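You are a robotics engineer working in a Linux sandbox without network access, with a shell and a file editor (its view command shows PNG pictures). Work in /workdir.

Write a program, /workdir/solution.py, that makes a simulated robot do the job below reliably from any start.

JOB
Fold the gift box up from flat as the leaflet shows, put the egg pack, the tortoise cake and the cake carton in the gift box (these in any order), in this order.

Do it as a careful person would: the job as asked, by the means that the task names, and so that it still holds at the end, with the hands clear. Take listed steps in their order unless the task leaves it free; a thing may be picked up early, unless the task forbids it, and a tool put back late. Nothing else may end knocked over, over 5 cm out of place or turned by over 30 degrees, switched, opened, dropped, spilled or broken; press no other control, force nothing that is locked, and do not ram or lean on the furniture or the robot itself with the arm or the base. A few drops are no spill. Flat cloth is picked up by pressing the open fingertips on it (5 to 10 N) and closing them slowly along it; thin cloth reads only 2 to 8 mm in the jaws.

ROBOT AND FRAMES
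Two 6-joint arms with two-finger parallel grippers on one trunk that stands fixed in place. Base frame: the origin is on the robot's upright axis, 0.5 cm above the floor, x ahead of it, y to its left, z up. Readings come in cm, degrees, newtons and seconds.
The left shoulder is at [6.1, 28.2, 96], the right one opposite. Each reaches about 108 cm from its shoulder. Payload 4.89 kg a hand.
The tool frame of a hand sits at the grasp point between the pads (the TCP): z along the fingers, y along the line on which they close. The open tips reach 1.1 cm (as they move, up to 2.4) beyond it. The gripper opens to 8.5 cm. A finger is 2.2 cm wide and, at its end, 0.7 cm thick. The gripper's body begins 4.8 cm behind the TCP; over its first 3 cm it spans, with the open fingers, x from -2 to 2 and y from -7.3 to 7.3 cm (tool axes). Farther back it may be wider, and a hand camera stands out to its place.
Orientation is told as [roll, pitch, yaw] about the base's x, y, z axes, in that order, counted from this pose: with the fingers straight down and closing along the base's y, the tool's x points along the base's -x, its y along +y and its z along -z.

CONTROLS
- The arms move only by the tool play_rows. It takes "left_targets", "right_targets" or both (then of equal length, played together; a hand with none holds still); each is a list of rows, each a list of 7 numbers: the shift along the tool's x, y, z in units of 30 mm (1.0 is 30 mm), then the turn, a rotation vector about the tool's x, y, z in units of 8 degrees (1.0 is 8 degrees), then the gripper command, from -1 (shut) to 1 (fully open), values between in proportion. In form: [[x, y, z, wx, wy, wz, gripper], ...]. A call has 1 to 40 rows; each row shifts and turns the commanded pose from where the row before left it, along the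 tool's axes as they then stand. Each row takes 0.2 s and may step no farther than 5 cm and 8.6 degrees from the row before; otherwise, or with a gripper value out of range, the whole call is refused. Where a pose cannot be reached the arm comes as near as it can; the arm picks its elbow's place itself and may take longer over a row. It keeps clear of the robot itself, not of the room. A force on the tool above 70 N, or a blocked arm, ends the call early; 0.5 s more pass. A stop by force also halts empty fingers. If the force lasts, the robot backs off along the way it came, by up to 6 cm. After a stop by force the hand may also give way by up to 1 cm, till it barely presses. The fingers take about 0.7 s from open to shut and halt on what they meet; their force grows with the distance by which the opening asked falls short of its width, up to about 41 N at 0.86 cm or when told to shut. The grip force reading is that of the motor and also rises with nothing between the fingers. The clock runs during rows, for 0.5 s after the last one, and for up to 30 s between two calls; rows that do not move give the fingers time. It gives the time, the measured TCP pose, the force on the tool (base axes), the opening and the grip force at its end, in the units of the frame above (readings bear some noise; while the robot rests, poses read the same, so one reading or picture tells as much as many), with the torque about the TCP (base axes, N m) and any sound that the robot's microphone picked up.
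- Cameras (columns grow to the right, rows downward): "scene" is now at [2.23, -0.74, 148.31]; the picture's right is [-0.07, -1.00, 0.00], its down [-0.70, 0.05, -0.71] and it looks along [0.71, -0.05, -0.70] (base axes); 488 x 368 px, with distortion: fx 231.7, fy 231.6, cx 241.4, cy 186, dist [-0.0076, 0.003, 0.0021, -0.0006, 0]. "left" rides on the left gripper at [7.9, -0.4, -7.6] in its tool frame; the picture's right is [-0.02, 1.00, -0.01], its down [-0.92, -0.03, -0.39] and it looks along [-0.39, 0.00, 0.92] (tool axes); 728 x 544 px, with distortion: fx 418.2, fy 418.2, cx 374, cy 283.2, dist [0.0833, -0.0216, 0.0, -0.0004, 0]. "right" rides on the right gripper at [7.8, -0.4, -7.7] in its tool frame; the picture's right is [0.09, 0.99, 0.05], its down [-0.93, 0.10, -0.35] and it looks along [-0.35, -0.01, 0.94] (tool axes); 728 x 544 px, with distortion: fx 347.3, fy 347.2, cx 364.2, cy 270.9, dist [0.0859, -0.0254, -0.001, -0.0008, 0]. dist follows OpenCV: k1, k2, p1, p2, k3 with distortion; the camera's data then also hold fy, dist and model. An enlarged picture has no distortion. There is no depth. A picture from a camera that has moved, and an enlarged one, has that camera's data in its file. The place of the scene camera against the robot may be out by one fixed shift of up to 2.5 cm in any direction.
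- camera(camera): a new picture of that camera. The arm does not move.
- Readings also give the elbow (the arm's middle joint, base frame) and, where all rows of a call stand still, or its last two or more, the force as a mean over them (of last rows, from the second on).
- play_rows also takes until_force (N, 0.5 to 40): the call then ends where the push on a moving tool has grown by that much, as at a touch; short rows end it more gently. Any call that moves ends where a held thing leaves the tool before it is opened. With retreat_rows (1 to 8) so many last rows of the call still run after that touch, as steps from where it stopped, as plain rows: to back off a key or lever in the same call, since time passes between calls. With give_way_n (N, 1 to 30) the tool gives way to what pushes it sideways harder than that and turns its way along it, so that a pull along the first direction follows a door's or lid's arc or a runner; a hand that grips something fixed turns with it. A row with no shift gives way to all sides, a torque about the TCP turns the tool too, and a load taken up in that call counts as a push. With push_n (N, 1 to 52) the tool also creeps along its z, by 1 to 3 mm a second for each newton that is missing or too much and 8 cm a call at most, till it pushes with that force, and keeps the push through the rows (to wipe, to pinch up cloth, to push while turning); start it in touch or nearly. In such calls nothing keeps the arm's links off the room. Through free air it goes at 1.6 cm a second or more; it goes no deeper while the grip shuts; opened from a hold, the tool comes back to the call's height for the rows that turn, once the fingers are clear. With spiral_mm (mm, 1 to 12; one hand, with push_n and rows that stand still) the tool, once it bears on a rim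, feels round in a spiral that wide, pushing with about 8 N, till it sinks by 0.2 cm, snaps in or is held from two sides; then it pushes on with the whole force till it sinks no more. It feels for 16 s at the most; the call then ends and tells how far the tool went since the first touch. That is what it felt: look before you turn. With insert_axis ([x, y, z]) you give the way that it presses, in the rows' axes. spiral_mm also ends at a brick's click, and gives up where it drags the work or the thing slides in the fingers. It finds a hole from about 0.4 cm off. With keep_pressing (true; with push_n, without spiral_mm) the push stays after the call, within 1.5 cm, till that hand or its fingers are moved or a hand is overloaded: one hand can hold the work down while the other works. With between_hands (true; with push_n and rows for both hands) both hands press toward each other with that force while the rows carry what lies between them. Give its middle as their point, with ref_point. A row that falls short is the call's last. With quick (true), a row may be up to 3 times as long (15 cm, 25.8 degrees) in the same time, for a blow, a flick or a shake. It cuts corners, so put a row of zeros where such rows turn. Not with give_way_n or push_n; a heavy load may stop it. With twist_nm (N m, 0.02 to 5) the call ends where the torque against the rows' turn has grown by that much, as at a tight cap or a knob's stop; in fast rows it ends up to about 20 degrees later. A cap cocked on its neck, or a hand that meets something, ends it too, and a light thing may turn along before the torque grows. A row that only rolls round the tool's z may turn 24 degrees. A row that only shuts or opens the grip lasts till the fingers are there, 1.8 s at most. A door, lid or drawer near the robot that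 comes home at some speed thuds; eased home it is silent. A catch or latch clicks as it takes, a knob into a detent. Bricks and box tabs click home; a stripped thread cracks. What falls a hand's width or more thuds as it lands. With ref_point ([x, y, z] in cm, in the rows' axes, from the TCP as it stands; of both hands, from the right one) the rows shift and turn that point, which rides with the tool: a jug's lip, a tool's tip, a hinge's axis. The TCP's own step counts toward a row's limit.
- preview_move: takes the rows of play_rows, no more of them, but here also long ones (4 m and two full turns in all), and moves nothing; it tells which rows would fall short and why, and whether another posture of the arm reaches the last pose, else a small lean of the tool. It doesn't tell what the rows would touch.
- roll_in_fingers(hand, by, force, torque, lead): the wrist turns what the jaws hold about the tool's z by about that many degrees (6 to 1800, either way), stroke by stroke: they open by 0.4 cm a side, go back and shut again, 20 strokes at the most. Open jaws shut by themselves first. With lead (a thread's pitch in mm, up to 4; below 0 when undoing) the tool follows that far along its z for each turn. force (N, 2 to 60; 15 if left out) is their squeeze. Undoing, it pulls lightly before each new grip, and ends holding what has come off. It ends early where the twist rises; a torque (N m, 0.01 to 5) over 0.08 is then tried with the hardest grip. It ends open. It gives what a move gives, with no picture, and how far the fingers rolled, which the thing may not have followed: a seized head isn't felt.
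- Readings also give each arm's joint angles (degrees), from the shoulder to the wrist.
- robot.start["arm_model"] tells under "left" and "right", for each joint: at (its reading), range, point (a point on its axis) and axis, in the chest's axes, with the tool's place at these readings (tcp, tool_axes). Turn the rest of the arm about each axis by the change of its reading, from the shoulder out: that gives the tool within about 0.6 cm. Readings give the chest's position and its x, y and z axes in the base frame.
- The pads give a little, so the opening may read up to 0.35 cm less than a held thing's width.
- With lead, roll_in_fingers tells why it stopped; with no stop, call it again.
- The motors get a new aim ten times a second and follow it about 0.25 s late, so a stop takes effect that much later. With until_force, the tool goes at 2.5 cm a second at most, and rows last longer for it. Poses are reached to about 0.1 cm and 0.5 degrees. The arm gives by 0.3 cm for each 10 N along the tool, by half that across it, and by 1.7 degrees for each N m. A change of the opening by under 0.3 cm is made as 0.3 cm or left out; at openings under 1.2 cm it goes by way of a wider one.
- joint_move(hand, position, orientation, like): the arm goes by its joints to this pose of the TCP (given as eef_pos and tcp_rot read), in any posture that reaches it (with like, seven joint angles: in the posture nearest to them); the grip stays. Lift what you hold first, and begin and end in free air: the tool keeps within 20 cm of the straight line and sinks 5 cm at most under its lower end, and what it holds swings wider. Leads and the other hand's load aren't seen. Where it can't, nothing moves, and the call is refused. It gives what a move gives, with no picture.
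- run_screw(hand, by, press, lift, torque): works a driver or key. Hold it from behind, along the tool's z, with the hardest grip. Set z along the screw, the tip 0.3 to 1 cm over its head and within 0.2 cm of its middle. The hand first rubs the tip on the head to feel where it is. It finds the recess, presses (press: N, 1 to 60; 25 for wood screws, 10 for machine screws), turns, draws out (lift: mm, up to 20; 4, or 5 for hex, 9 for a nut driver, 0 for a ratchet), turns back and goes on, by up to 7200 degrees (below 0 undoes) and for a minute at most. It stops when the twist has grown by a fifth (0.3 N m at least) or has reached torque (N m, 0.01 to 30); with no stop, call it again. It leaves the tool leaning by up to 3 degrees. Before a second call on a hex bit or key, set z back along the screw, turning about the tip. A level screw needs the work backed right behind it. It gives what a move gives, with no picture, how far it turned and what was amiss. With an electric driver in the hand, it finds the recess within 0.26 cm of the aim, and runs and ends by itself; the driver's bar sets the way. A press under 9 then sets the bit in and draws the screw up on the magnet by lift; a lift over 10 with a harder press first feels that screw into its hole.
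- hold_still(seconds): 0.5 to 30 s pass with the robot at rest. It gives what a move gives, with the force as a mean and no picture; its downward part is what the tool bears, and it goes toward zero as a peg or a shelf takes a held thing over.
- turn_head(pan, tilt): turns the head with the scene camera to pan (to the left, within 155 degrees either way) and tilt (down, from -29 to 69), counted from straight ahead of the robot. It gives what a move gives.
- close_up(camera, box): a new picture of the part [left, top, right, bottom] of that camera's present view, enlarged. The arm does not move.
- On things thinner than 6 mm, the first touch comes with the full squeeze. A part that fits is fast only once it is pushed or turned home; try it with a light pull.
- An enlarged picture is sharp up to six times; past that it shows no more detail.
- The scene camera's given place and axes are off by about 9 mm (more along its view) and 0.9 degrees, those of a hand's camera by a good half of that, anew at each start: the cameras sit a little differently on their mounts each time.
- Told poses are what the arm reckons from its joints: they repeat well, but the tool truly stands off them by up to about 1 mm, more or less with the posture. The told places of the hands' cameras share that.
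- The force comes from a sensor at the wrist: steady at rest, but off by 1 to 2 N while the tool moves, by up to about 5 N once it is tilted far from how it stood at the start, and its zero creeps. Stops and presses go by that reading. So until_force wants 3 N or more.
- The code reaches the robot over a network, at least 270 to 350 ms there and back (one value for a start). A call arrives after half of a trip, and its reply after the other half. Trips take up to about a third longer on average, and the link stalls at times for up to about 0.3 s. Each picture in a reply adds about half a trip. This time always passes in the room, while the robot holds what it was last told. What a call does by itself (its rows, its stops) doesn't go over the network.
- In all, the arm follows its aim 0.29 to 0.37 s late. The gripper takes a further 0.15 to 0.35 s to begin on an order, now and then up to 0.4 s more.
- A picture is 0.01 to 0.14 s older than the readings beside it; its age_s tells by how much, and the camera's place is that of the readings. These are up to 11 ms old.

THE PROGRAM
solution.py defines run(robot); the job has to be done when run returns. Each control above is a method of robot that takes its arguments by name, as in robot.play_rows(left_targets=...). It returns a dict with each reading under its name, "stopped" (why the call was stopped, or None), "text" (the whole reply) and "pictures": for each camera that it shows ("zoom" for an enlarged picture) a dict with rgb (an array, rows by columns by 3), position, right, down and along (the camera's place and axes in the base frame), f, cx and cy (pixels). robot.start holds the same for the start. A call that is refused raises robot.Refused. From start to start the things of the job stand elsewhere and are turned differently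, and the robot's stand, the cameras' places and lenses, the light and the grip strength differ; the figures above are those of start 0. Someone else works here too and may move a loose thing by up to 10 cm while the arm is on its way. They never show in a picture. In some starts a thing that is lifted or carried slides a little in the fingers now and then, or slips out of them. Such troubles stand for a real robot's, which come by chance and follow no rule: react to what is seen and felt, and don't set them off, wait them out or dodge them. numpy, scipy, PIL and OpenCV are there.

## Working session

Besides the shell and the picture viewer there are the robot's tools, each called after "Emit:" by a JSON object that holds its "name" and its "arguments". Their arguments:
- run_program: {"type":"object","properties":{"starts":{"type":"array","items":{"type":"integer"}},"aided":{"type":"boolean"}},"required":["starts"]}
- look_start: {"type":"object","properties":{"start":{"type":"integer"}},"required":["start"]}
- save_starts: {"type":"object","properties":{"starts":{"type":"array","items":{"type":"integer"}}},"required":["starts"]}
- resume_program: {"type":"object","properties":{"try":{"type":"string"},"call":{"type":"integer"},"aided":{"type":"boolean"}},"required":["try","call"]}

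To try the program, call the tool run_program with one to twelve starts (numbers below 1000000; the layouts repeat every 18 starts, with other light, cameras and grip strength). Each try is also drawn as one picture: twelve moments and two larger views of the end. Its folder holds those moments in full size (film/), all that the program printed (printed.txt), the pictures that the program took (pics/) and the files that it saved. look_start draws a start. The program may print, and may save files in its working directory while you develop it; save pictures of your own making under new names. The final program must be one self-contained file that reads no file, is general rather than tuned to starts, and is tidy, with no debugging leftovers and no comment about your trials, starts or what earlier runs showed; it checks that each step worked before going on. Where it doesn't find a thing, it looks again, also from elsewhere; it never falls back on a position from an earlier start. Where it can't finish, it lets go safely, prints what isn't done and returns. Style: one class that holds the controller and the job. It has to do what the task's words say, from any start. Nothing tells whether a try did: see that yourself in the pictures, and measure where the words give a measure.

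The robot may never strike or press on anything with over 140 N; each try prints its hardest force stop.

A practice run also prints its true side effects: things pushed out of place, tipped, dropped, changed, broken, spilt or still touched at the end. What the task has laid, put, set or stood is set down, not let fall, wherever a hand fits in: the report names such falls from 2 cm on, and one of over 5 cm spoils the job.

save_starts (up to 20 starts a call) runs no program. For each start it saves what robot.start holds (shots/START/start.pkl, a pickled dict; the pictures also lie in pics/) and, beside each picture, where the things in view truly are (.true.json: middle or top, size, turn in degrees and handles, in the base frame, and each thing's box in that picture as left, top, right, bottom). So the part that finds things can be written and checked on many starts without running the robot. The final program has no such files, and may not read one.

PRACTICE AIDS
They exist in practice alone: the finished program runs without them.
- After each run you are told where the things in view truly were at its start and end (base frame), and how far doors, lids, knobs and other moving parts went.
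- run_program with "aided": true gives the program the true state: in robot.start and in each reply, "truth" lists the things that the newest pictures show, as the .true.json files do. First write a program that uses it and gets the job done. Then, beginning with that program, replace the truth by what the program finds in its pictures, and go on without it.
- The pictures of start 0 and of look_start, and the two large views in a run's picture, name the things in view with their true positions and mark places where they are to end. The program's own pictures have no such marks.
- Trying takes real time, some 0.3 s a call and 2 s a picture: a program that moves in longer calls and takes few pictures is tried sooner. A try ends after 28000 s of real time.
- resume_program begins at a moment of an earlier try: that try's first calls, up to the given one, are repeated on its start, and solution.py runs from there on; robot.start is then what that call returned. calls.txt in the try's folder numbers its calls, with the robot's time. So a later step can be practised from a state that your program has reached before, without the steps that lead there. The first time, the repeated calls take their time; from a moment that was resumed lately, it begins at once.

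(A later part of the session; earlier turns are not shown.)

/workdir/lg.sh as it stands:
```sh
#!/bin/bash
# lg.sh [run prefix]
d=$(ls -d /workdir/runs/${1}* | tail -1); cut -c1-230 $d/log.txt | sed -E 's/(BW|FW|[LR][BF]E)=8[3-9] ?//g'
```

Emit:
{"name": "run_program", "arguments": {"starts": [0,1,2,3,4,7,14,9], "aided": true}}

```text
start 0: the program ran to its end; ended at 667 s after 272 calls; force stops 0; side effects: none; picture: runs/034_start0/film.png
truly, at the start (base frame, cm): gift box middle [77.0, -18.1, 73.6], turned -76.0 degrees; egg pack middle [85.8, 15.9, 76.8], turned 106.0 degrees; gift box inside top [77.4, -18.0, 73.7], turned -76.0 degrees; tortoise cake middle [77.9, 17.4, 75.3], turned -14.0 degrees; cake carton middle [69.3, 15.1, 75.8], turned 74.0 degrees; sweets tray middle [77.6, 16.2, 74.2], turned -92.0 degrees; gift box front wall middle [68.3, -20.2, 73.6], turned to 0.0 degrees (shut 90.0, open 0.0); gift box left front ear middle [65.6, -8.4, 73.6], turned to 0.0 degrees (shut 90.0, open 0.0)
truly, at the end (base frame, cm): gift box middle [69.0, -14.5, 73.6], turned -76.0 degrees; egg pack middle [67.4, -8.6, 76.5], turned -165.0 degrees; gift box inside top [69.4, -14.4, 73.7], turned -76.0 degrees; tortoise cake middle [69.1, -15.0, 75.0], turned -14.0 degrees; cake carton middle [70.9, -20.8, 75.5], turned -165.0 degrees; gift box right wall top middle [71.3, -23.6, 78.8], turned to 88.9 degrees (shut 90.0, open 0.0); gift box left wall top middle [66.7, -5.4, 78.8], turned to 89.5 degrees (shut 90.0, open 0.0); gift box front wall middle [62.8, -16.1, 76.2], turned to 89.9 degrees (shut 90.0, open 0.0); gift box back wall middle [75.2, -13.0, 76.2], turned to 89.4 degrees (shut 90.0, open 0.0); gift box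 right inner wall middle [71.2, -23.3, 76.3], turned to 90.5 degrees (shut 90.0, open 0.0); gift box right outer wall middle [71.3, -23.8, 76.2], turned to 89.5 degrees (shut 90.0, open 0.0); gift box left inner wall middle [66.8, -5.7, 76.3], turned to 89.7 degrees (shut 90.0, open 0.0); gift box right back ear middle [74.7, -22.7, 76.1], turned to 89.6 degrees (shut 90.0, open 0.0); gift box right front ear middle [67.8, -24.5, 76.1], turned to 89.6 degrees (shut 90.0, open 0.0); gift box left outer wall middle [66.7, -5.2, 76.2], turned to 89.5 degrees (shut 90.0, open 0.0); gift box left back ear middle [70.2, -4.6, 76.1], turned to 89.6 degrees (shut 90.0, open 0.0)
truly, parts that move: gift box front wall turns from 90 (shut) to 0 (open) degrees: 0 at the start, 0 to 148.6 on the way, 89.9 at the end; gift box left front ear turns from 90 (shut) to 0 (open) degrees: 0 at the start, -27.1 to 143.8 on the way, 89.6 at the end; gift box right outer wall turns from 90 (shut) to 0 (open) degrees: 0 at the start, 0 to 91.4 on the way, 89.5 at the end; gift box right wall top turns from 90 (shut) to 0 (open) degrees: 0 at the start, 0 to 103.8 on the way, 88.9 at the end; gift box right inner wall turns from 90 (shut) to 0 (open) degrees: 0 at the start, 0 to 108 on the way, 90.5 at the end; gift box right front ear turns from 90 (shut) to 0 (open) degrees: 0 at the start, -27.1 to 144.5 on the way, 89.6 at the end; gift box right back ear turns from 90 (shut) to 0 (open) degrees: 0 at the start, -38.8 to 143.9 on the way, 89.6 at the end; gift box back wall turns from 90 (shut) to 0 (open) degrees: 0 at the start, 0 to 152.4 on the way, 89.4 at the end

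start 1: the program ran to its end; ended at 667 s after 273 calls; force stops 1, the hardest at 70 N; side effects: none; picture: runs/034_start1/film.png
truly, at the start (base frame, cm): gift box middle [84.1, -18.1, 73.8], turned -79.0 degrees; egg pack middle [86.4, 17.6, 76.7], turned -54.0 degrees; gift box inside top [84.5, -18.0, 73.9], turned -79.0 degrees; tortoise cake middle [77.4, 15.8, 75.4], turned -105.0 degrees; cake carton middle [70.2, 11.1, 76.0], turned 94.0 degrees; gift box right front ear middle [77.8, -31.7, 73.8], turned to 0.0 degrees (shut 90.0, open 0.0); gift box front wall middle [75.3, -19.8, 73.8], turned to 0.0 degrees (shut 90.0, open 0.0); gift box right outer wall middle [86.5, -30.0, 73.8], turned to 0.0 degrees (shut 90.0, open 0.0); gift box right wall top middle [87.0, -32.8, 73.8], turned to 0.0 degrees (shut 90.0, open 0.0); gift box right inner wall middle [87.6, -35.5, 73.8], turned to 0.0 degrees (shut 90.0, open 0.0); gift box left front ear middle [73.0, -7.9, 73.8], turned to 0.0 degrees (shut 90.0, open 0.0); gift box left outer wall middle [81.7, -6.1, 73.8], turned to 0.0 degrees (shut 90.0, open 0.0); gift box right back ear middle [95.1, -28.2, 73.8], turned to 0.0 degrees (shut 90.0, open 0.0); gift box back wall middle [92.9, -16.3, 73.8], turned to 0.0 degrees (shut 90.0, open 0.0); gift box left wall top middle [81.1, -3.3, 73.8], turned to 0.0 degrees (shut 90.0, open 0.0)
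truly, at the end (base frame, cm): gift box middle [69.8, -14.4, 73.8], turned -79.0 degrees; egg pack middle [68.6, -8.4, 76.4], turned 12.0 degrees; gift box inside top [70.2, -14.3, 73.9], turned -79.0 degrees; tortoise cake middle [69.7, -14.2, 75.2], turned -104.0 degrees; cake carton middle [70.8, -20.4, 75.8], turned -168.0 degrees; gift box left wall top middle [68.0, -5.2, 79.0], turned to 88.5 degrees (shut 90.0, open 0.0); gift box right wall top middle [71.7, -23.6, 79.0], turned to 88.4 degrees (shut 90.0, open 0.0); gift box front wall middle [63.6, -15.6, 76.4], turned to 90.1 degrees (shut 90.0, open 0.0); gift box back wall middle [76.1, -13.1, 76.4], turned to 89.4 degrees (shut 90.0, open 0.0); gift box left inner wall middle [68.0, -5.5, 76.4], turned to 90.7 degrees (shut 90.0, open 0.0); gift box right inner wall middle [71.6, -23.3, 76.4], turned to 90.8 degrees (shut 90.0, open 0.0); gift box left outer wall middle [67.9, -5.0, 76.4], turned to 89.5 degrees (shut 90.0, open 0.0); gift box right outer wall middle [71.7, -23.8, 76.4], turned to 89.5 degrees (shut 90.0, open 0.0); gift box left back ear middle [71.5, -4.5, 76.2], turned to 89.6 degrees (shut 90.0, open 0.0); gift box left front ear middle [64.5, -5.9, 76.2], turned to 89.6 degrees (shut 90.0, open 0.0); gift box right back ear middle [75.1, -22.9, 76.2], turned to 89.6 degrees (shut 90.0, open 0.0)
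truly, parts that move: gift box right front ear turns from 90 (shut) to 0 (open) degrees: 0 at the start, -27.7 to 143.3 on the way, 89.6 at the end; gift box front wall turns from 90 (shut) to 0 (open) degrees: 0 at the start, 0 to 149.5 on the way, 90.1 at the end; gift box right outer wall turns from 90 (shut) to 0 (open) degrees: 0 at the start, 0 to 91.2 on the way, 89.5 at the end; gift box right wall top turns from 90 (shut) to 0 (open) degrees: 0 at the start, -0.9 to 103.5 on the way, 88.4 at the end; gift box right inner wall turns from 90 (shut) to 0 (open) degrees: 0 at the start, 0 to 106.7 on the way, 90.8 at the end; gift box left front ear turns from 90 (shut) to 0 (open) degrees: 0 at the start, -27.7 to 143.1 on the way, 89.6 at the end; gift box left outer wall turns from 90 (shut) to 0 (open) degrees: 0 at the start, 0 to 90.5 on the way, 89.5 at the end; gift box right back ear turns from 90 (shut) to 0 (open) degrees: 0 at the start, -42.9 to 143.8 on the way, 89.6 at the end

start 2: the program ran to its end; ended at 1040 s after 432 calls; force stops 0; side effects: none; picture: runs/034_start2/film.png
truly, at the start (base frame, cm): gift box middle [79.9, -20.3, 73.6], turned -57.0 degrees; egg pack middle [71.8, 16.9, 76.7], turned 118.0 degrees; gift box inside top [80.2, -20.1, 73.7], turned -57.0 degrees; tortoise cake middle [63.0, 15.4, 75.2], turned -174.0 degrees; cake carton middle [55.3, 13.4, 75.9], turned 113.0 degrees; sweets tray middle [63.0, 14.2, 74.2], turned -80.0 degrees; gift box left front ear middle [65.8, -15.1, 73.6], turned to 0.0 degrees (shut 90.0, open 0.0)
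truly, at the end (base frame, cm): gift box middle [70.7, -19.2, 73.6], turned -56.0 degrees; egg pack middle [67.7, -14.1, 76.5], turned -146.0 degrees; gift box inside top [71.1, -19.0, 73.7], turned -56.0 degrees; tortoise cake middle [71.0, -19.2, 74.9], turned -175.0 degrees; cake carton middle [74.3, -24.2, 75.6], turned -146.0 degrees; gift box left wall top middle [65.5, -11.4, 78.8], turned to 89.2 degrees (shut 90.0, open 0.0); gift box right wall top middle [75.9, -27.0, 78.8], turned to 89.1 degrees (shut 90.0, open 0.0); gift box back wall middle [76.0, -15.7, 76.2], turned to 89.3 degrees (shut 90.0, open 0.0); gift box front wall middle [65.4, -22.8, 76.2], turned to 89.9 degrees (shut 90.0, open 0.0); gift box left inner wall middle [65.7, -11.7, 76.3], turned to 90.0 degrees (shut 90.0, open 0.0); gift box right inner wall middle [75.8, -26.8, 76.3], turned to 90.5 degrees (shut 90.0, open 0.0); gift box left outer wall middle [65.4, -11.3, 76.2], turned to 89.5 degrees (shut 90.0, open 0.0); gift box right outer wall middle [76.1, -27.2, 76.2], turned to 89.5 degrees (shut 90.0, open 0.0); gift box left back ear middle [68.5, -9.5, 76.1], turned to 89.6 degrees (shut 90.0, open 0.0); gift box left front ear middle [62.6, -13.4, 76.1], turned to 89.6 degrees (shut 90.0, open 0.0); gift box right back ear middle [78.9, -25.0, 76.1], turned to 89.6 degrees (shut 90.0, open 0.0)
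truly, parts that move: gift box left front ear turns from 90 (shut) to 0 (open) degrees: 0 at the start, -28.5 to 143.7 on the way, 89.6 at the end; gift box right outer wall turns from 90 (shut) to 0 (open) degrees: 0 at the start, 0 to 91.1 on the way, 89.5 at the end; gift box right wall top turns from 90 (shut) to 0 (open) degrees: 0 at the start, 0 to 102.8 on the way, 89.1 at the end; gift box right front ear turns from 90 (shut) to 0 (open) degrees: 0 at the start, -28.5 to 145.8 on the way, 89.6 at the end; gift box right inner wall turns from 90 (shut) to 0 (open) degrees: 0 at the start, 0 to 106.3 on the way, 90.5 at the end; gift box right back ear turns from 90 (shut) to 0 (open) degrees: 0 at the start, -36.7 to 144.1 on the way, 89.6 at the end; gift box front wall turns from 90 (shut) to 0 (open) degrees: 0 at the start, 0 to 150.2 on the way, 89.9 at the end; gift box back wall turns from 90 (shut) to 0 (open) degrees: 0 at the start, 0 to 151.9 on the way, 89.3 at the end

start 3: the program ran to its end; ended at 577 s after 241 calls; force stops 1, the hardest at 70 N; side effects: none; picture: runs/034_start3/film.png
truly, at the start (base frame, cm): gift box middle [42.8, -9.6, 73.3], turned -87.0 degrees; egg pack middle [51.9, 23.9, 76.5], turned -99.0 degrees; gift box inside top [43.1, -9.6, 73.4], turned -87.0 degrees; tortoise cake middle [44.9, 24.4, 74.8], turned 179.0 degrees; cake carton middle [36.4, 26.2, 75.4], turned 100.0 degrees; gift box leaflet middle [74.8, -7.2, 86.4], turned -91.0 degrees; gift box back wall middle [51.7, -9.1, 73.3], turned to 0.0 degrees (shut 90.0, open 0.0); teal toddler t-shirt middle [86.1, 45.3, 76.4], its own corners (two of the hem, then the upper outer ends) [[80.0, 44.3, 73.3], [85.4, 44.7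, 73.4], [90.2, 35.4, 73.3], [80.4, 51.9, 73.3]], the middle of its top edge [95.3, 44.6, 73.6], 20% lying open; gift box right back ear middle [52.2, -21.3, 73.3], turned to 0.0 degrees (shut 90.0, open 0.0); gift box left back ear middle [50.9, 3.0, 73.3], turned to 0.0 degrees (shut 90.0, open 0.0); gift box right outer wall middle [43.4, -21.8, 73.3], turned to 0.0 degrees (shut 90.0, open 0.0); gift box left outer wall middle [42.1, 2.6, 73.3], turned to 0.0 degrees (shut 90.0, open 0.0); gift box right wall top middle [43.6, -24.6, 73.3], turned to 0.0 degrees (shut 90.0, open 0.0); gift box left wall top middle [41.9, 5.4, 73.3], turned to 0.0 degrees (shut 90.0, open 0.0); gift box right inner wall middle [43.7, -27.4, 73.3], turned to 0.0 degrees (shut 90.0, open 0.0); gift box front wall middle [33.8, -10.1, 73.3], turned to 0.0 degrees (shut 90.0, open 0.0)
truly, at the end (base frame, cm): gift box middle [43.2, -10.7, 73.2], turned -87.0 degrees; egg pack middle [42.9, -4.6, 76.3], turned 3.0 degrees; gift box inside top [43.6, -10.7, 73.3], turned -87.0 degrees; tortoise cake middle [43.1, -10.8, 74.6], turned 178.0 degrees; cake carton middle [43.7, -17.2, 75.2], turned -177.0 degrees; gift box right wall top middle [43.7, -20.1, 78.5], turned to 88.7 degrees (shut 90.0, open 0.0); gift box left wall top middle [42.7, -1.4, 78.5], turned to 89.6 degrees (shut 90.0, open 0.0); gift box back wall middle [49.5, -10.4, 75.9], turned to 89.0 degrees (shut 90.0, open 0.0); gift box front wall middle [36.8, -11.1, 75.9], turned to 89.2 degrees (shut 90.0, open 0.0); gift box right inner wall middle [43.6, -19.8, 75.9], turned to 90.7 degrees (shut 90.0, open 0.0); gift box left inner wall middle [42.7, -1.7, 75.9], turned to 90.0 degrees (shut 90.0, open 0.0);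 gift box right outer wall middle [43.7, -20.3, 75.9], turned to 89.5 degrees (shut 90.0, open 0.0); gift box left outer wall middle [42.6, -1.2, 75.9], turned to 89.5 degrees (shut 90.0, open 0.0); gift box right back ear middle [47.2, -19.9, 75.7], turned to 89.6 degrees (shut 90.0, open 0.0); gift box right front ear middle [40.1, -20.3, 75.7], turned to 89.6 degrees (shut 90.0, open 0.0); gift box left back ear middle [46.2, -1.2, 75.7], turned to 89.6 degrees (shut 90.0, open 0.0)
truly, parts that move: gift box back wall turns from 90 (shut) to 0 (open) degrees: 0 at the start, 0 to 152.5 on the way, 89 at the end; gift box right back ear turns from 90 (shut) to 0 (open) degrees: 0 at the start, -39.3 to 143.8 on the way, 89.6 at the end; gift box left back ear turns from 90 (shut) to 0 (open) degrees: 0 at the start, -39.3 to 146.3 on the way, 89.6 at the end; gift box right outer wall turns from 90 (shut) to 0 (open) degrees: 0 at the start, 0 to 90.8 on the way, 89.5 at the end; gift box left outer wall turns from 90 (shut) to 0 (open) degrees: 0 at the start, 0 to 90.5 on the way, 89.5 at the end; gift box right wall top turns from 90 (shut) to 0 (open) degrees: 0 at the start, -0.6 to 103.1 on the way, 88.7 at the end; gift box left wall top turns from 90 (shut) to 0 (open) degrees: 0 at the start, 0 to 103.3 on the way, 89.6 at the end; gift box right inner wall turns from 90 (shut) to 0 (open) degrees: 0 at the start, 0 to 109.1 on the way, 90.7 at the end

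start 4: the program ran to its end; ended at 427 s after 180 calls; force stops 1, the hardest at 83 N; side effects: none; picture: runs/034_start4/film.png
truly, at the start (base frame, cm): gift box middle [47.8, -19.3, 73.7], turned -81.0 degrees; egg pack middle [52.0, 17.8, 76.8], turned -76.0 degrees; gift box inside top [48.2, -19.3, 73.8], turned -81.0 degrees; tortoise cake middle [42.7, 15.3, 75.4], turned -17.0 degrees; cake carton middle [36.0, 10.9, 75.9], turned -75.0 degrees; teal toddler t-shirt middle [85.9, 39.2, 76.9], its own corners (two of the hem, then the upper outer ends) [[79.9, 37.7, 73.8], [85.3, 38.6, 73.8], [91.0, 29.7, 73.7], [79.5, 45.3, 73.7]], the middle of its top edge [95.1, 39.4, 74.0], 20% lying open; gift box right outer wall middle [49.8, -31.4, 73.7], turned to 0.0 degrees (shut 90.0, open 0.0); gift box back wall middle [56.7, -17.9, 73.7], turned to 0.0 degrees (shut 90.0, open 0.0); gift box right back ear middle [58.5, -29.9, 73.7], turned to 0.0 degrees (shut 90.0, open 0.0); gift box right wall top middle [50.3, -34.2, 73.7], turned to 0.0 degrees (shut 90.0, open 0.0); gift box front wall middle [39.0, -20.8, 73.7], turned to 0.0 degrees (shut 90.0, open 0.0); gift box right inner wall middle [50.7, -36.9, 73.7], turned to 0.0 degrees (shut 90.0, open 0.0); gift box right front ear middle [41.1, -32.7, 73.7], turned to 0.0 degrees (shut 90.0, open 0.0); gift box left outer wall middle [45.8, -7.3, 73.7], turned to 0.0 degrees (shut 90.0, open 0.0); gift box leaflet middle [78.7, -13.9, 86.9], turned -80.0 degrees; gift box left back ear middle [54.5, -5.9, 73.7], turned to 0.0 degrees (shut 90.0, open 0.0)
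truly, at the end (base frame, cm): gift box middle [49.8, -20.4, 73.7], turned -81.0 degrees; egg pack middle [52.0, 17.8, 76.8], turned -76.0 degrees; gift box inside top [50.2, -20.3, 73.8], turned -81.0 degrees; tortoise cake middle [42.7, 15.3, 75.4], turned -17.0 degrees; cake carton middle [36.0, 10.9, 75.9], turned -75.0 degrees; gift box left inner wall middle [47.9, -8.4, 79.6], turned to 2.9 degrees (shut 90.0, open 0.0); gift box right wall top middle [51.3, -29.7, 78.9], turned to 89.2 degrees (shut 90.0, open 0.0); gift box left wall top middle [47.7, -7.1, 77.2], turned to 78.0 degrees (shut 90.0, open 0.0); gift box left front ear middle [44.7, -11.5, 76.2], turned to 85.1 degrees (shut 90.0, open 0.0); gift box left back ear middle [51.9, -10.4, 76.2], turned to 85.1 degrees (shut 90.0, open 0.0); gift box right inner wall middle [51.3, -29.4, 76.4], turned to 90.0 degrees (shut 90.0, open 0.0); gift box left outer wall middle [48.0, -8.9, 75.4], turned to 38.7 degrees (shut 90.0, open 0.0); gift box right outer wall middle [51.4, -29.9, 76.3], turned to 89.5 degrees (shut 90.0, open 0.0); gift box right front ear middle [47.8, -30.2, 76.2], turned to 89.5 degrees (shut 90.0, open 0.0); gift box right back ear middle [54.9, -29.1, 76.2], turned to 89.5 degrees (shut 90.0, open 0.0); gift box front wall middle [43.5, -21.4, 76.3], turned to 88.5 degrees (shut 90.0, open 0.0)
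truly, parts that move: gift box right outer wall turns from 90 (shut) to 0 (open) degrees: 0 at the start, 0 to 91 on the way, 89.5 at the end; gift box back wall turns from 90 (shut) to 0 (open) degrees: 0 at the start, 0 to 152.9 on the way, 88.6 at the end; gift box right back ear turns from 90 (shut) to 0 (open) degrees: 0 at the start, -41.5 to 144.4 on the way, 89.5 at the end; gift box right wall top turns from 90 (shut) to 0 (open) degrees: 0 at the start, 0 to 101.1 on the way, 89.2 at the end; gift box front wall turns from 90 (shut) to 0 (open) degrees: 0 at the start, 0 to 151.9 on the way, 88.5 at the end; gift box right inner wall turns from 90 (shut) to 0 (open) degrees: 0 at the start, 0 to 107.9 on the way, 90 at the end; gift box right front ear turns from 90 (shut) to 0 (open) degrees: 0 at the start, -36.8 to 144.5 on the way, 89.5 at the end; gift box left outer wall turns from 90 (shut) to 0 (open) degrees: 0 at the start, 0 to 90.5 on the way, 38.7 at the end
Stopped: the left arm was held up: stopped in row 1 (left hand): the force on the tool passed its limit at 83 N (the readings are from after the stop); the commanded pose is now the measured one
Not done: folding the gift box
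Not done: putting the cake carton in the box
Not done: putting the egg pack in the box
Not done: putting the tortoise cake in the box

start 7: the program ran to its end; ended at 548 s after 229 calls; force stops 0; side effects: none; picture: runs/034_start7/film.png
truly, at the start (base frame, cm): gift box middle [50.8, -22.1, 74.2], turned -80.0 degrees; egg pack middle [54.1, 18.3, 77.2], turned -56.0 degrees; gift box inside top [51.2, -22.1, 74.3], turned -80.0 degrees; tortoise cake middle [47.6, 14.3, 76.0], turned -117.0 degrees; cake carton middle [37.8, 13.7, 76.4], turned 65.0 degrees; gift box right outer wall middle [53.0, -34.1, 74.2], turned to 0.0 degrees (shut 90.0, open 0.0); gift box right wall top middle [53.5, -36.9, 74.2], turned to 0.0 degrees (shut 90.0, open 0.0); gift box right front ear middle [44.3, -35.7, 74.2], turned to 0.0 degrees (shut 90.0, open 0.0); gift box right inner wall middle [54.0, -39.7, 74.2], turned to 0.0 degrees (shut 90.0, open 0.0); gift box right back ear middle [61.6, -32.5, 74.2], turned to 0.0 degrees (shut 90.0, open 0.0); gift box front wall middle [42.0, -23.8, 74.2], turned to 0.0 degrees (shut 90.0, open 0.0); gift box back wall middle [59.6, -20.5, 74.2], turned to 0.0 degrees (shut 90.0, open 0.0); sweets tray middle [46.4, 15.1, 74.8], turned -73.0 degrees; gift box left outer wall middle [48.6, -10.1, 74.2], turned to 0.0 degrees (shut 90.0, open 0.0); gift box left front ear middle [39.9, -11.8, 74.2], turned to 0.0 degrees (shut 90.0, open 0.0); gift box left back ear middle [57.2, -8.6, 74.2], turned to 0.0 degrees (shut 90.0, open 0.0)
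truly, at the end (base frame, cm): gift box middle [51.5, -23.7, 74.2], turned -80.0 degrees; egg pack middle [50.7, -17.7, 77.0], turned 9.0 degrees; gift box inside top [51.9, -23.7, 74.3], turned -80.0 degrees; tortoise cake middle [51.5, -23.5, 75.7], turned -113.0 degrees; cake carton middle [52.8, -29.9, 76.1], turned -169.0 degrees; gift box right wall top middle [53.2, -33.0, 79.4], turned to 89.6 degrees (shut 90.0, open 0.0); gift box left wall top middle [49.8, -14.5, 79.4], turned to 88.3 degrees (shut 90.0, open 0.0); gift box back wall middle [57.8, -22.6, 76.8], turned to 89.4 degrees (shut 90.0, open 0.0); gift box front wall middle [45.2, -24.9, 76.8], turned to 89.4 degrees (shut 90.0, open 0.0); gift box right inner wall middle [53.1, -32.7, 76.9], turned to 89.6 degrees (shut 90.0, open 0.0); gift box left inner wall middle [49.8, -14.8, 76.9], turned to 90.9 degrees (shut 90.0, open 0.0); gift box right outer wall middle [53.2, -33.2, 76.9], turned to 89.5 degrees (shut 90.0, open 0.0); gift box left outer wall middle [49.7, -14.3, 76.9], turned to 89.5 degrees (shut 90.0, open 0.0); gift box right back ear middle [56.7, -32.3, 76.7], turned to 89.6 degrees (shut 90.0, open 0.0); gift box right front ear middle [49.7, -33.6, 76.7], turned to 89.6 degrees (shut 90.0, open 0.0); gift box left back ear middle [53.3, -13.9, 76.7], turned to 89.6 degrees (shut 90.0, open 0.0)
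truly, parts that move: gift box right outer wall turns from 90 (shut) to 0 (open) degrees: 0 at the start, 0 to 91 on the way, 89.5 at the end; gift box right wall top turns from 90 (shut) to 0 (open) degrees: 0 at the start, 0 to 100.7 on the way, 89.6 at the end; gift box right front ear turns from 90 (shut) to 0 (open) degrees: 0 at the start, -40 to 144.1 on the way, 89.6 at the end; gift box right inner wall turns from 90 (shut) to 0 (open) degrees: 0 at the start, 0 to 106.7 on the way, 89.6 at the end; gift box right back ear turns from 90 (shut) to 0 (open) degrees: 0 at the start, -38.5 to 144 on the way, 89.6 at the end; gift box front wall turns from 90 (shut) to 0 (open) degrees: 0 at the start, 0 to 152.6 on the way, 89.4 at the end; gift box back wall turns from 90 (shut) to 0 (open) degrees: 0 at the start, 0 to 152.3 on the way, 89.4 at the end; gift box left outer wall turns from 90 (shut) to 0 (open) degrees: 0 at the start, 0 to 90.5 on the way, 89.5 at the end

start 14: the program ran to its end; ended at 498 s after 208 calls; force stops 6, the hardest at 104 N; side effects: none; picture: runs/034_start14/film.png
truly, at the start (base frame, cm): gift box middle [45.5, -13.2, 73.2], turned -87.0 degrees; egg pack middle [51.8, 21.6, 76.2], turned 121.0 degrees; gift box inside top [45.9, -13.2, 73.3], turned -87.0 degrees; tortoise cake middle [42.9, 22.1, 74.9], turned -36.0 degrees; cake carton middle [34.1, 20.7, 75.3], turned 17.0 degrees; gift box back wall middle [54.4, -12.7, 73.2], turned to 0.0 degrees (shut 90.0, open 0.0); gift box right back ear middle [54.9, -24.9, 73.2], turned to 0.0 degrees (shut 90.0, open 0.0); gift box right outer wall middle [46.1, -25.4, 73.2], turned to 0.0 degrees (shut 90.0, open 0.0); gift box right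 wall top middle [46.3, -28.2, 73.2], turned to 0.0 degrees (shut 90.0, open 0.0); gift box right inner wall middle [46.4, -31.0, 73.2], turned to 0.0 degrees (shut 90.0, open 0.0); gift box left back ear middle [53.6, -0.6, 73.2], turned to 0.0 degrees (shut 90.0, open 0.0); gift box front wall middle [36.5, -13.7, 73.2], turned to 0.0 degrees (shut 90.0, open 0.0); gift box leaflet middle [79.0, -7.7, 86.4], turned -83.0 degrees; gift box right front ear middle [37.3, -25.8, 73.2], turned to 0.0 degrees (shut 90.0, open 0.0); gift box left outer wall middle [44.8, -1.0, 73.2], turned to 0.0 degrees (shut 90.0, open 0.0); gift box left wall top middle [44.7, 1.8, 73.2], turned to 0.0 degrees (shut 90.0, open 0.0)
truly, at the end (base frame, cm): gift box middle [46.0, -14.4, 73.2], turned -87.0 degrees; egg pack middle [51.8, 21.6, 76.2], turned 121.0 degrees; gift box inside top [46.4, -14.4, 73.3], turned -87.0 degrees; tortoise cake middle [42.9, 22.1, 74.9], turned -36.0 degrees; cake carton middle [34.1, 20.7, 75.3], turned 17.0 degrees; gift box left wall top middle [45.5, -5.1, 78.4], turned to 89.4 degrees (shut 90.0, open 0.0); gift box right wall top middle [46.5, -23.8, 78.4], turned to 89.6 degrees (shut 90.0, open 0.0); gift box left inner wall middle [45.5, -5.4, 75.9], turned to 89.8 degrees (shut 90.0, open 0.0); gift box left outer wall middle [45.5, -4.8, 75.9], turned to 89.5 degrees (shut 90.0, open 0.0); gift box right inner wall middle [46.5, -23.5, 75.9], turned to 89.6 degrees (shut 90.0, open 0.0); gift box right outer wall middle [46.5, -24.0, 75.9], turned to 89.5 degrees (shut 90.0, open 0.0); gift box left back ear middle [49.1, -4.9, 75.7], turned to 89.6 degrees (shut 90.0, open 0.0); gift box left front ear middle [41.9, -5.3, 75.7], turned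 to 89.6 degrees (shut 90.0, open 0.0); gift box right front ear middle [43.0, -24.0, 75.7], turned to 89.6 degrees (shut 90.0, open 0.0); gift box back wall middle [52.4, -14.1, 75.8], turned to 89.3 degrees (shut 90.0, open 0.0); gift box front wall middle [39.6, -14.8, 75.8], turned to 89.3 degrees (shut 90.0, open 0.0)
truly, parts that move: gift box back wall turns from 90 (shut) to 0 (open) degrees: 0 at the start, 0 to 154.1 on the way, 89.3 at the end; gift box right back ear turns from 90 (shut) to 0 (open) degrees: 0 at the start, -46.6 to 145.2 on the way, 89.6 at the end; gift box right outer wall turns from 90 (shut) to 0 (open) degrees: 0 at the start, 0 to 90.8 on the way, 89.5 at the end; gift box right wall top turns from 90 (shut) to 0 (open) degrees: 0 at the start, 0 to 102 on the way, 89.6 at the end; gift box right inner wall turns from 90 (shut) to 0 (open) degrees: 0 at the start, 0 to 108.2 on the way, 89.6 at the end; gift box left back ear turns from 90 (shut) to 0 (open) degrees: 0 at the start, -46.6 to 144.7 on the way, 89.6 at the end; gift box front wall turns from 90 (shut) to 0 (open) degrees: 0 at the start, 0 to 152.3 on the way, 89.3 at the end; gift box right front ear turns from 90 (shut) to 0 (open) degrees: 0 at the start, -38.9 to 143.5 on the way, 89.6 at the end
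Stopped: the right arm was held up: stopped in row 3 (left hand): the force on the tool passed its limit at 104 N (the readings are from after the stop) (hand on the other arm); the commanded pose is now the measured one
Not done: putting the cake carton in the box
Not done: putting the egg pack in the box
Not done: putting the tortoise cake in the box

start 9: the program ran to its end; ended at 598 s after 246 calls; force stops 0; side effects: none; picture: runs/034_start9/film.png
truly, at the start (base frame, cm): gift box middle [64.9, -17.8, 73.6], turned -87.0 degrees; egg pack middle [72.0, 11.8, 76.7], turned -88.0 degrees; gift box inside top [65.3, -17.8, 73.7], turned -87.0 degrees; tortoise cake middle [62.7, 15.6, 75.2], turned -22.0 degrees; cake carton middle [56.0, 16.6, 75.7], turned -102.0 degrees; sweets tray middle [63.4, 15.1, 74.1], turned -105.0 degrees; gift box front wall middle [55.9, -18.3, 73.6], turned to 0.0 degrees (shut 90.0, open 0.0); gift box right front ear middle [56.8, -30.4, 73.6], turned to 0.0 degrees (shut 90.0, open 0.0); gift box left inner wall middle [63.8, 0.0, 73.6], turned to 0.0 degrees (shut 90.0, open 0.0); gift box left front ear middle [55.4, -6.2, 73.6], turned to 0.0 degrees (shut 90.0, open 0.0); gift box right outer wall middle [65.6, -30.0, 73.6], turned to 0.0 degrees (shut 90.0, open 0.0); gift box left wall top middle [64.0, -2.8, 73.6], turned to 0.0 degrees (shut 90.0, open 0.0); gift box right wall top middle [65.7, -32.8, 73.6], turned to 0.0 degrees (shut 90.0, open 0.0); gift box left outer wall middle [64.1, -5.6, 73.6], turned to 0.0 degrees (shut 90.0, open 0.0); gift box right inner wall middle [65.9, -35.6, 73.6], turned to 0.0 degrees (shut 90.0, open 0.0); gift box back wall middle [73.8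, -17.3, 73.6], turned to 0.0 degrees (shut 90.0, open 0.0)
truly, at the end (base frame, cm): gift box middle [65.5, -19.3, 73.6], turned -87.0 degrees; egg pack middle [65.4, -13.1, 76.5], turned 3.0 degrees; gift box inside top [65.9, -19.3, 73.7], turned -87.0 degrees; tortoise cake middle [65.4, -19.1, 75.0], turned -43.0 degrees; cake carton middle [66.1, -25.4, 75.5], turned 3.0 degrees; gift box right wall top middle [66.0, -28.7, 78.8], turned to 89.3 degrees (shut 90.0, open 0.0); gift box left wall top middle [65.0, -9.9, 78.8], turned to 89.2 degrees (shut 90.0, open 0.0); gift box back wall middle [71.9, -18.9, 76.2], turned to 89.4 degrees (shut 90.0, open 0.0); gift box front wall middle [59.2, -19.7, 76.2], turned to 89.4 degrees (shut 90.0, open 0.0); gift box right inner wall middle [66.0, -28.4, 76.3], turned to 89.9 degrees (shut 90.0, open 0.0); gift box left inner wall middle [65.0, -10.2, 76.3], turned to 90.0 degrees (shut 90.0, open 0.0); gift box right outer wall middle [66.1, -28.9, 76.2], turned to 89.5 degrees (shut 90.0, open 0.0); gift box left outer wall middle [65.0, -9.7, 76.2], turned to 89.5 degrees (shut 90.0, open 0.0); gift box right back ear middle [69.6, -28.5, 76.1], turned to 89.6 degrees (shut 90.0, open 0.0); gift box right front ear middle [62.5, -28.9, 76.1], turned to 89.6 degrees (shut 90.0, open 0.0); gift box left back ear middle [68.6, -9.8, 76.1], turned to 89.6 degrees (shut 90.0, open 0.0)
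truly, parts that move: gift box front wall turns from 90 (shut) to 0 (open) degrees: 0 at the start, 0 to 151.9 on the way, 89.4 at the end; gift box right front ear turns from 90 (shut) to 0 (open) degrees: 0 at the start, -37 to 146 on the way, 89.6 at the end; gift box left inner wall turns from 90 (shut) to 0 (open) degrees: 0 at the start, -0.9 to 106.3 on the way, 90 at the end; gift box left front ear turns from 90 (shut) to 0 (open) degrees: 0 at the start, -37 to 144.4 on the way, 89.6 at the end; gift box right outer wall turns from 90 (shut) to 0 (open) degrees: 0 at the start, 0 to 90.9 on the way, 89.5 at the end; gift box left wall top turns from 90 (shut) to 0 (open) degrees: 0 at the start, 0 to 101.4 on the way, 89.2 at the end; gift box right wall top turns from 90 (shut) to 0 (open) degrees: 0 at the start, 0 to 103.1 on the way, 89.3 at the end; gift box left outer wall turns from 90 (shut) to 0 (open) degrees: 0 at the start, 0 to 90.5 on the way, 89.5 at the end
```

```bash
cd /workdir && ./lg.sh 034_start4 | tail -22; echo ======; ./lg.sh 034_start14 | grep -E '!!|@' | tail -32
```

```text
104  255 lift_edge@97 left -> 0.8 | LIW=-2 LWT=3 
111  268 lift_edge@104 left -> 2.4 | LIW=13 LOW=20 LWT=21 
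113  274 wait@112 -> None | LBE=90 LFE=90 LIW=6 LOW=90 LWT=14 
116  278      fit gift box left err=(-0.04,0.12,0.02) yaw+0.5 q=0.86 front=83.63 back=85.93 outer=48.80 inner=8.35
116  278 raise_end@96 left -> None | LIW=1 LOW=47 LWT=8 
124  294      fit gift box right err=(-0.01,0.00,0.02) yaw+0.2 q=0.91 front=83.94 back=85.02
124  294 pin@116 left -> None | LIW=1 LOW=40 LWT=8 
130  306 lift_edge@124 right -> 1.0 | LIW=1 LOW=40 LWT=8 RIW=3
137  320 lift_edge@130 right -> 1.0 | LIW=1 LOW=40 LWT=8 RIW=14 ROW=25 RWT=12
139  327 wait@138 -> None | LIW=1 LOW=40 LWT=8 RBE=90 RFE=90 RIW=11 ROW=90 RWT=9
142  330      fit gift box right err=(-0.02,0.04,0.02) yaw+0.2 q=0.90 front=83.92 back=84.57 outer=46.86 inner=11.44
142  330 raise_end@116 right -> None | LIW=1 LOW=40 LWT=8 RIW=6 ROW=48 RWT=3
143  333 pin@142 left -> None | LIW=1 LOW=40 LWT=8 RIW=6 ROW=48 RWT=3
148  349      grip (0.65, 35.0) ask 3.00 3.03 0.1 tips (9.50,0.05,1.99)
155  367      grip (0.65, 34.9) ask 3.00 3.03 0.0 tips (9.41,-0.02,1.75)
157  373 !! heard click, click
158  375 roll_end@142 right -> None | LIW=1 LOW=40 LWT=8 RBE=90 RFE=90 RIW=90 ROW=90 RWT=89
167  391      fit gift box left err=(-0.01,0.15,0.02) yaw+0.2 q=0.86 front=86.53 back=87.67 outer=41.04 inner=7.99
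167  391 pin@158 right -> None | LIW=1 LOW=40 LWT=8 RBE=90 RFE=90 RIW=90 ROW=89 RWT=89
173  409      grip (0.65, 35.1) ask 3.00 3.03 0.1 tips (-9.36,0.05,2.18)
177  421 !! off left travel aim (-9.4,0.0,2.1) by (-0.5,-0.0,2.1) F (-21,-7,47)
178  422 !! STOP stopped in row 1 (left hand): the force on the tool passed its limit at 83 N (the readings are from after the stop); the commanded pose is now the mea
======
 82  187 pin@74 right -> None | LBE=-22 LFE=-18 
 85  202 wait@84 -> None | LBE=-22 LFE=143 
 89  217 wait@88 -> None | LBE=144 
 92  223 fold_ears@74 left -> None | 
 93  225 pin@92 right -> None | 
101  239 lift_edge@93 left -> 2.1 | LIW=3 LWT=2 
108  252 lift_edge@101 left -> 3.1 | LIW=14 LOW=24 LWT=14 
110  258 wait@109 -> None | LBE=90 LFE=90 LIW=10 LOW=90 LWT=10 
113  262 raise_end@92 left -> None | LIW=6 LOW=47 LWT=5 
121  277 pin@113 left -> None | LIW=6 LOW=41 LWT=5 
127  289 lift_edge@121 right -> 1.1 | LIW=6 LOW=41 LWT=5 RIW=4 RWT=1
134  302 lift_edge@127 right -> 2.4 | LIW=6 LOW=41 LWT=5 RIW=16 ROW=24 RWT=12
136  308 wait@135 -> None | LIW=6 LOW=41 LWT=5 RBE=90 RFE=90 RIW=12 ROW=90 RWT=9
139  311 raise_end@113 right -> None | LIW=6 LOW=40 LWT=6 RIW=7 ROW=48 RWT=4
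140  314 pin@139 left -> None | LIW=6 LOW=40 LWT=6 RIW=7 ROW=48 RWT=4
144  327 !! STOP stopped in row 4 (left hand): the force on the tool passed its limit at 70 N (the readings are from after the stop); the commanded pose is now the mea
156  356 !! heard click, click
157  358 roll_end@139 right -> None | LIW=6 LOW=37 LWT=8 RBE=90 RFE=90 RIW=90 ROW=90 RWT=90
166  374 pin@157 right -> None | LIW=5 LOW=37 LWT=5 RBE=90 RFE=90 RIW=90 ROW=90 RWT=90
170  388 !! STOP stopped in row 4 (right hand): the force on the tool passed its limit at 70 N (the readings are from after the stop); the commanded pose is now the me
175  400 !! heard click, click
176  402 roll_end@157 left -> None | LBE=90 LFE=90 LIW=90 LOW=90 LWT=89 RBE=90 RFE=90 RIW=90 ROW=90 RWT=90
203  491 !! STOP stopped in row 12 (left hand): the force on the tool passed its limit at 93 N (the readings are from after the stop) (hand on the other arm); the comm
203  491 !! right hand out of reach, approached as far as the arm can row 11 (row 11: the arm would meet the other arm; short by 3.6 cm and 0.0 degrees)
204  492 !! STOP stopped in row 3 (left hand): the force on the tool passed its limit at 94 N (the readings are from after the stop) (hand on the other arm); the comma
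204  492 !! right hand out of reach, approached as far as the arm can row 2 (row 2: the arm would meet the other arm; short by 2.6 cm and 0.0 degrees)
205  494 !! STOP stopped in row 3 (left hand): the force on the tool passed its limit at 95 N (the readings are from after the stop) (hand on the other arm); the comma
205  494 !! right hand out of reach, approached as far as the arm can row 2 (row 2: the arm would meet the other arm; short by 0.7 cm and 0.0 degrees)
206  495 !! STOP stopped in row 3 (left hand): the force on the tool passed its limit at 104 N (the readings are from after the stop) (hand on the other arm); the comm
206  495 !! right hand out of reach, approached as far as the arm can row 2 (row 2: the arm would meet the other arm; short by 1.8 cm and 1.0 degrees)
207  496 !! off left rise aim (0.0,0.0,24.0) by (-7.4,0.4,-1.6) F (-12,-0,-4)
208  498 !! off right rise aim (6.0,0.6,24.0) by (0.2,-0.2,-0.6) F (20,0,-15)
```

```bash
cd /workdir && for s in 0 1 2 3 7 9; do echo "== $s"; cut -c1-200 runs/034_start$s/log.txt | grep -E '!!' | grep -v 'click, click' | head -14; done
```

```text
== 0
229  568 !! left hand out of reach, approached as far as the arm can row 3 (row 3: joint 3 at its end (1 is at the shoulder); short by 2.3 cm and 0.0 degrees)
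== 1
  3    8 !! left hand out of reach, approached as far as the arm can row 10 (row 10: joint 3 at its end (1 is at the shoulder); short by 1.5 cm and 0.0 degrees)
158  389 !! STOP stopped in row 4 (left hand): the force on the tool passed its limit at 70 N (the readings are from after the stop); the commanded pose is now the mea
180  449 !! STOP stopped in row 13 (left hand): the held thing left the tool; the commanded pose is now the measured one
219  545 !! left hand out of reach, approached as far as the arm can row 3 (row 3: joint 3 at its end (1 is at the shoulder); short by 1.2 cm and 0.0 degrees)
== 2
  3    9 !! left hand out of reach, approached as far as the arm can row 9 (row 9: joint 3 at its end (1 is at the shoulder); short by 1.9 cm and 2.0 degrees)
215  546 !! left hand out of reach, approached as far as the arm can row 11 (row 11: joint 3 at its end (1 is at the shoulder); short by 0.8 cm and 0.0 degrees)
218  553 !! left hand out of reach, approached as far as the arm can row 3 (row 3: joint 3 at its end (1 is at the shoulder); short by 1.9 cm and 0.0 degrees)
219  554 !! left hand out of reach, approached as far as the arm can row 1 (row 1: joint 3 at its end (1 is at the shoulder); short by 1.0 cm and 0.0 degrees)
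431 1038 !! left hand out of reach, approached as far as the arm can row 6 (row 6: joint 3 at its end (1 is at the shoulder); short by 2.4 cm and 0.0 degrees)
== 3
108  267 !! off right travel aim (12.0,-0.0,17.0) by (0.0,0.0,0.6) F (-0,0,0)
164  397 !! STOP stopped in row 4 (right hand): the force on the tool passed its limit at 70 N (the readings are from after the stop); the commanded pose is now the me
== 7
215  520 !! STOP stopped in row 4 (left hand): the held thing left the tool; the commanded pose is now the measured one
223  538 !! STOP stopped in row 2 (left hand): the held thing left the tool; the commanded pose is now the measured one
== 9
142  353 !! STOP stopped in row 13 (right hand): the held thing left the tool; the commanded pose is now the measured one
224  555 !! STOP stopped in row 9 (left hand): the held thing left the tool; the commanded pose is now the measured one
```

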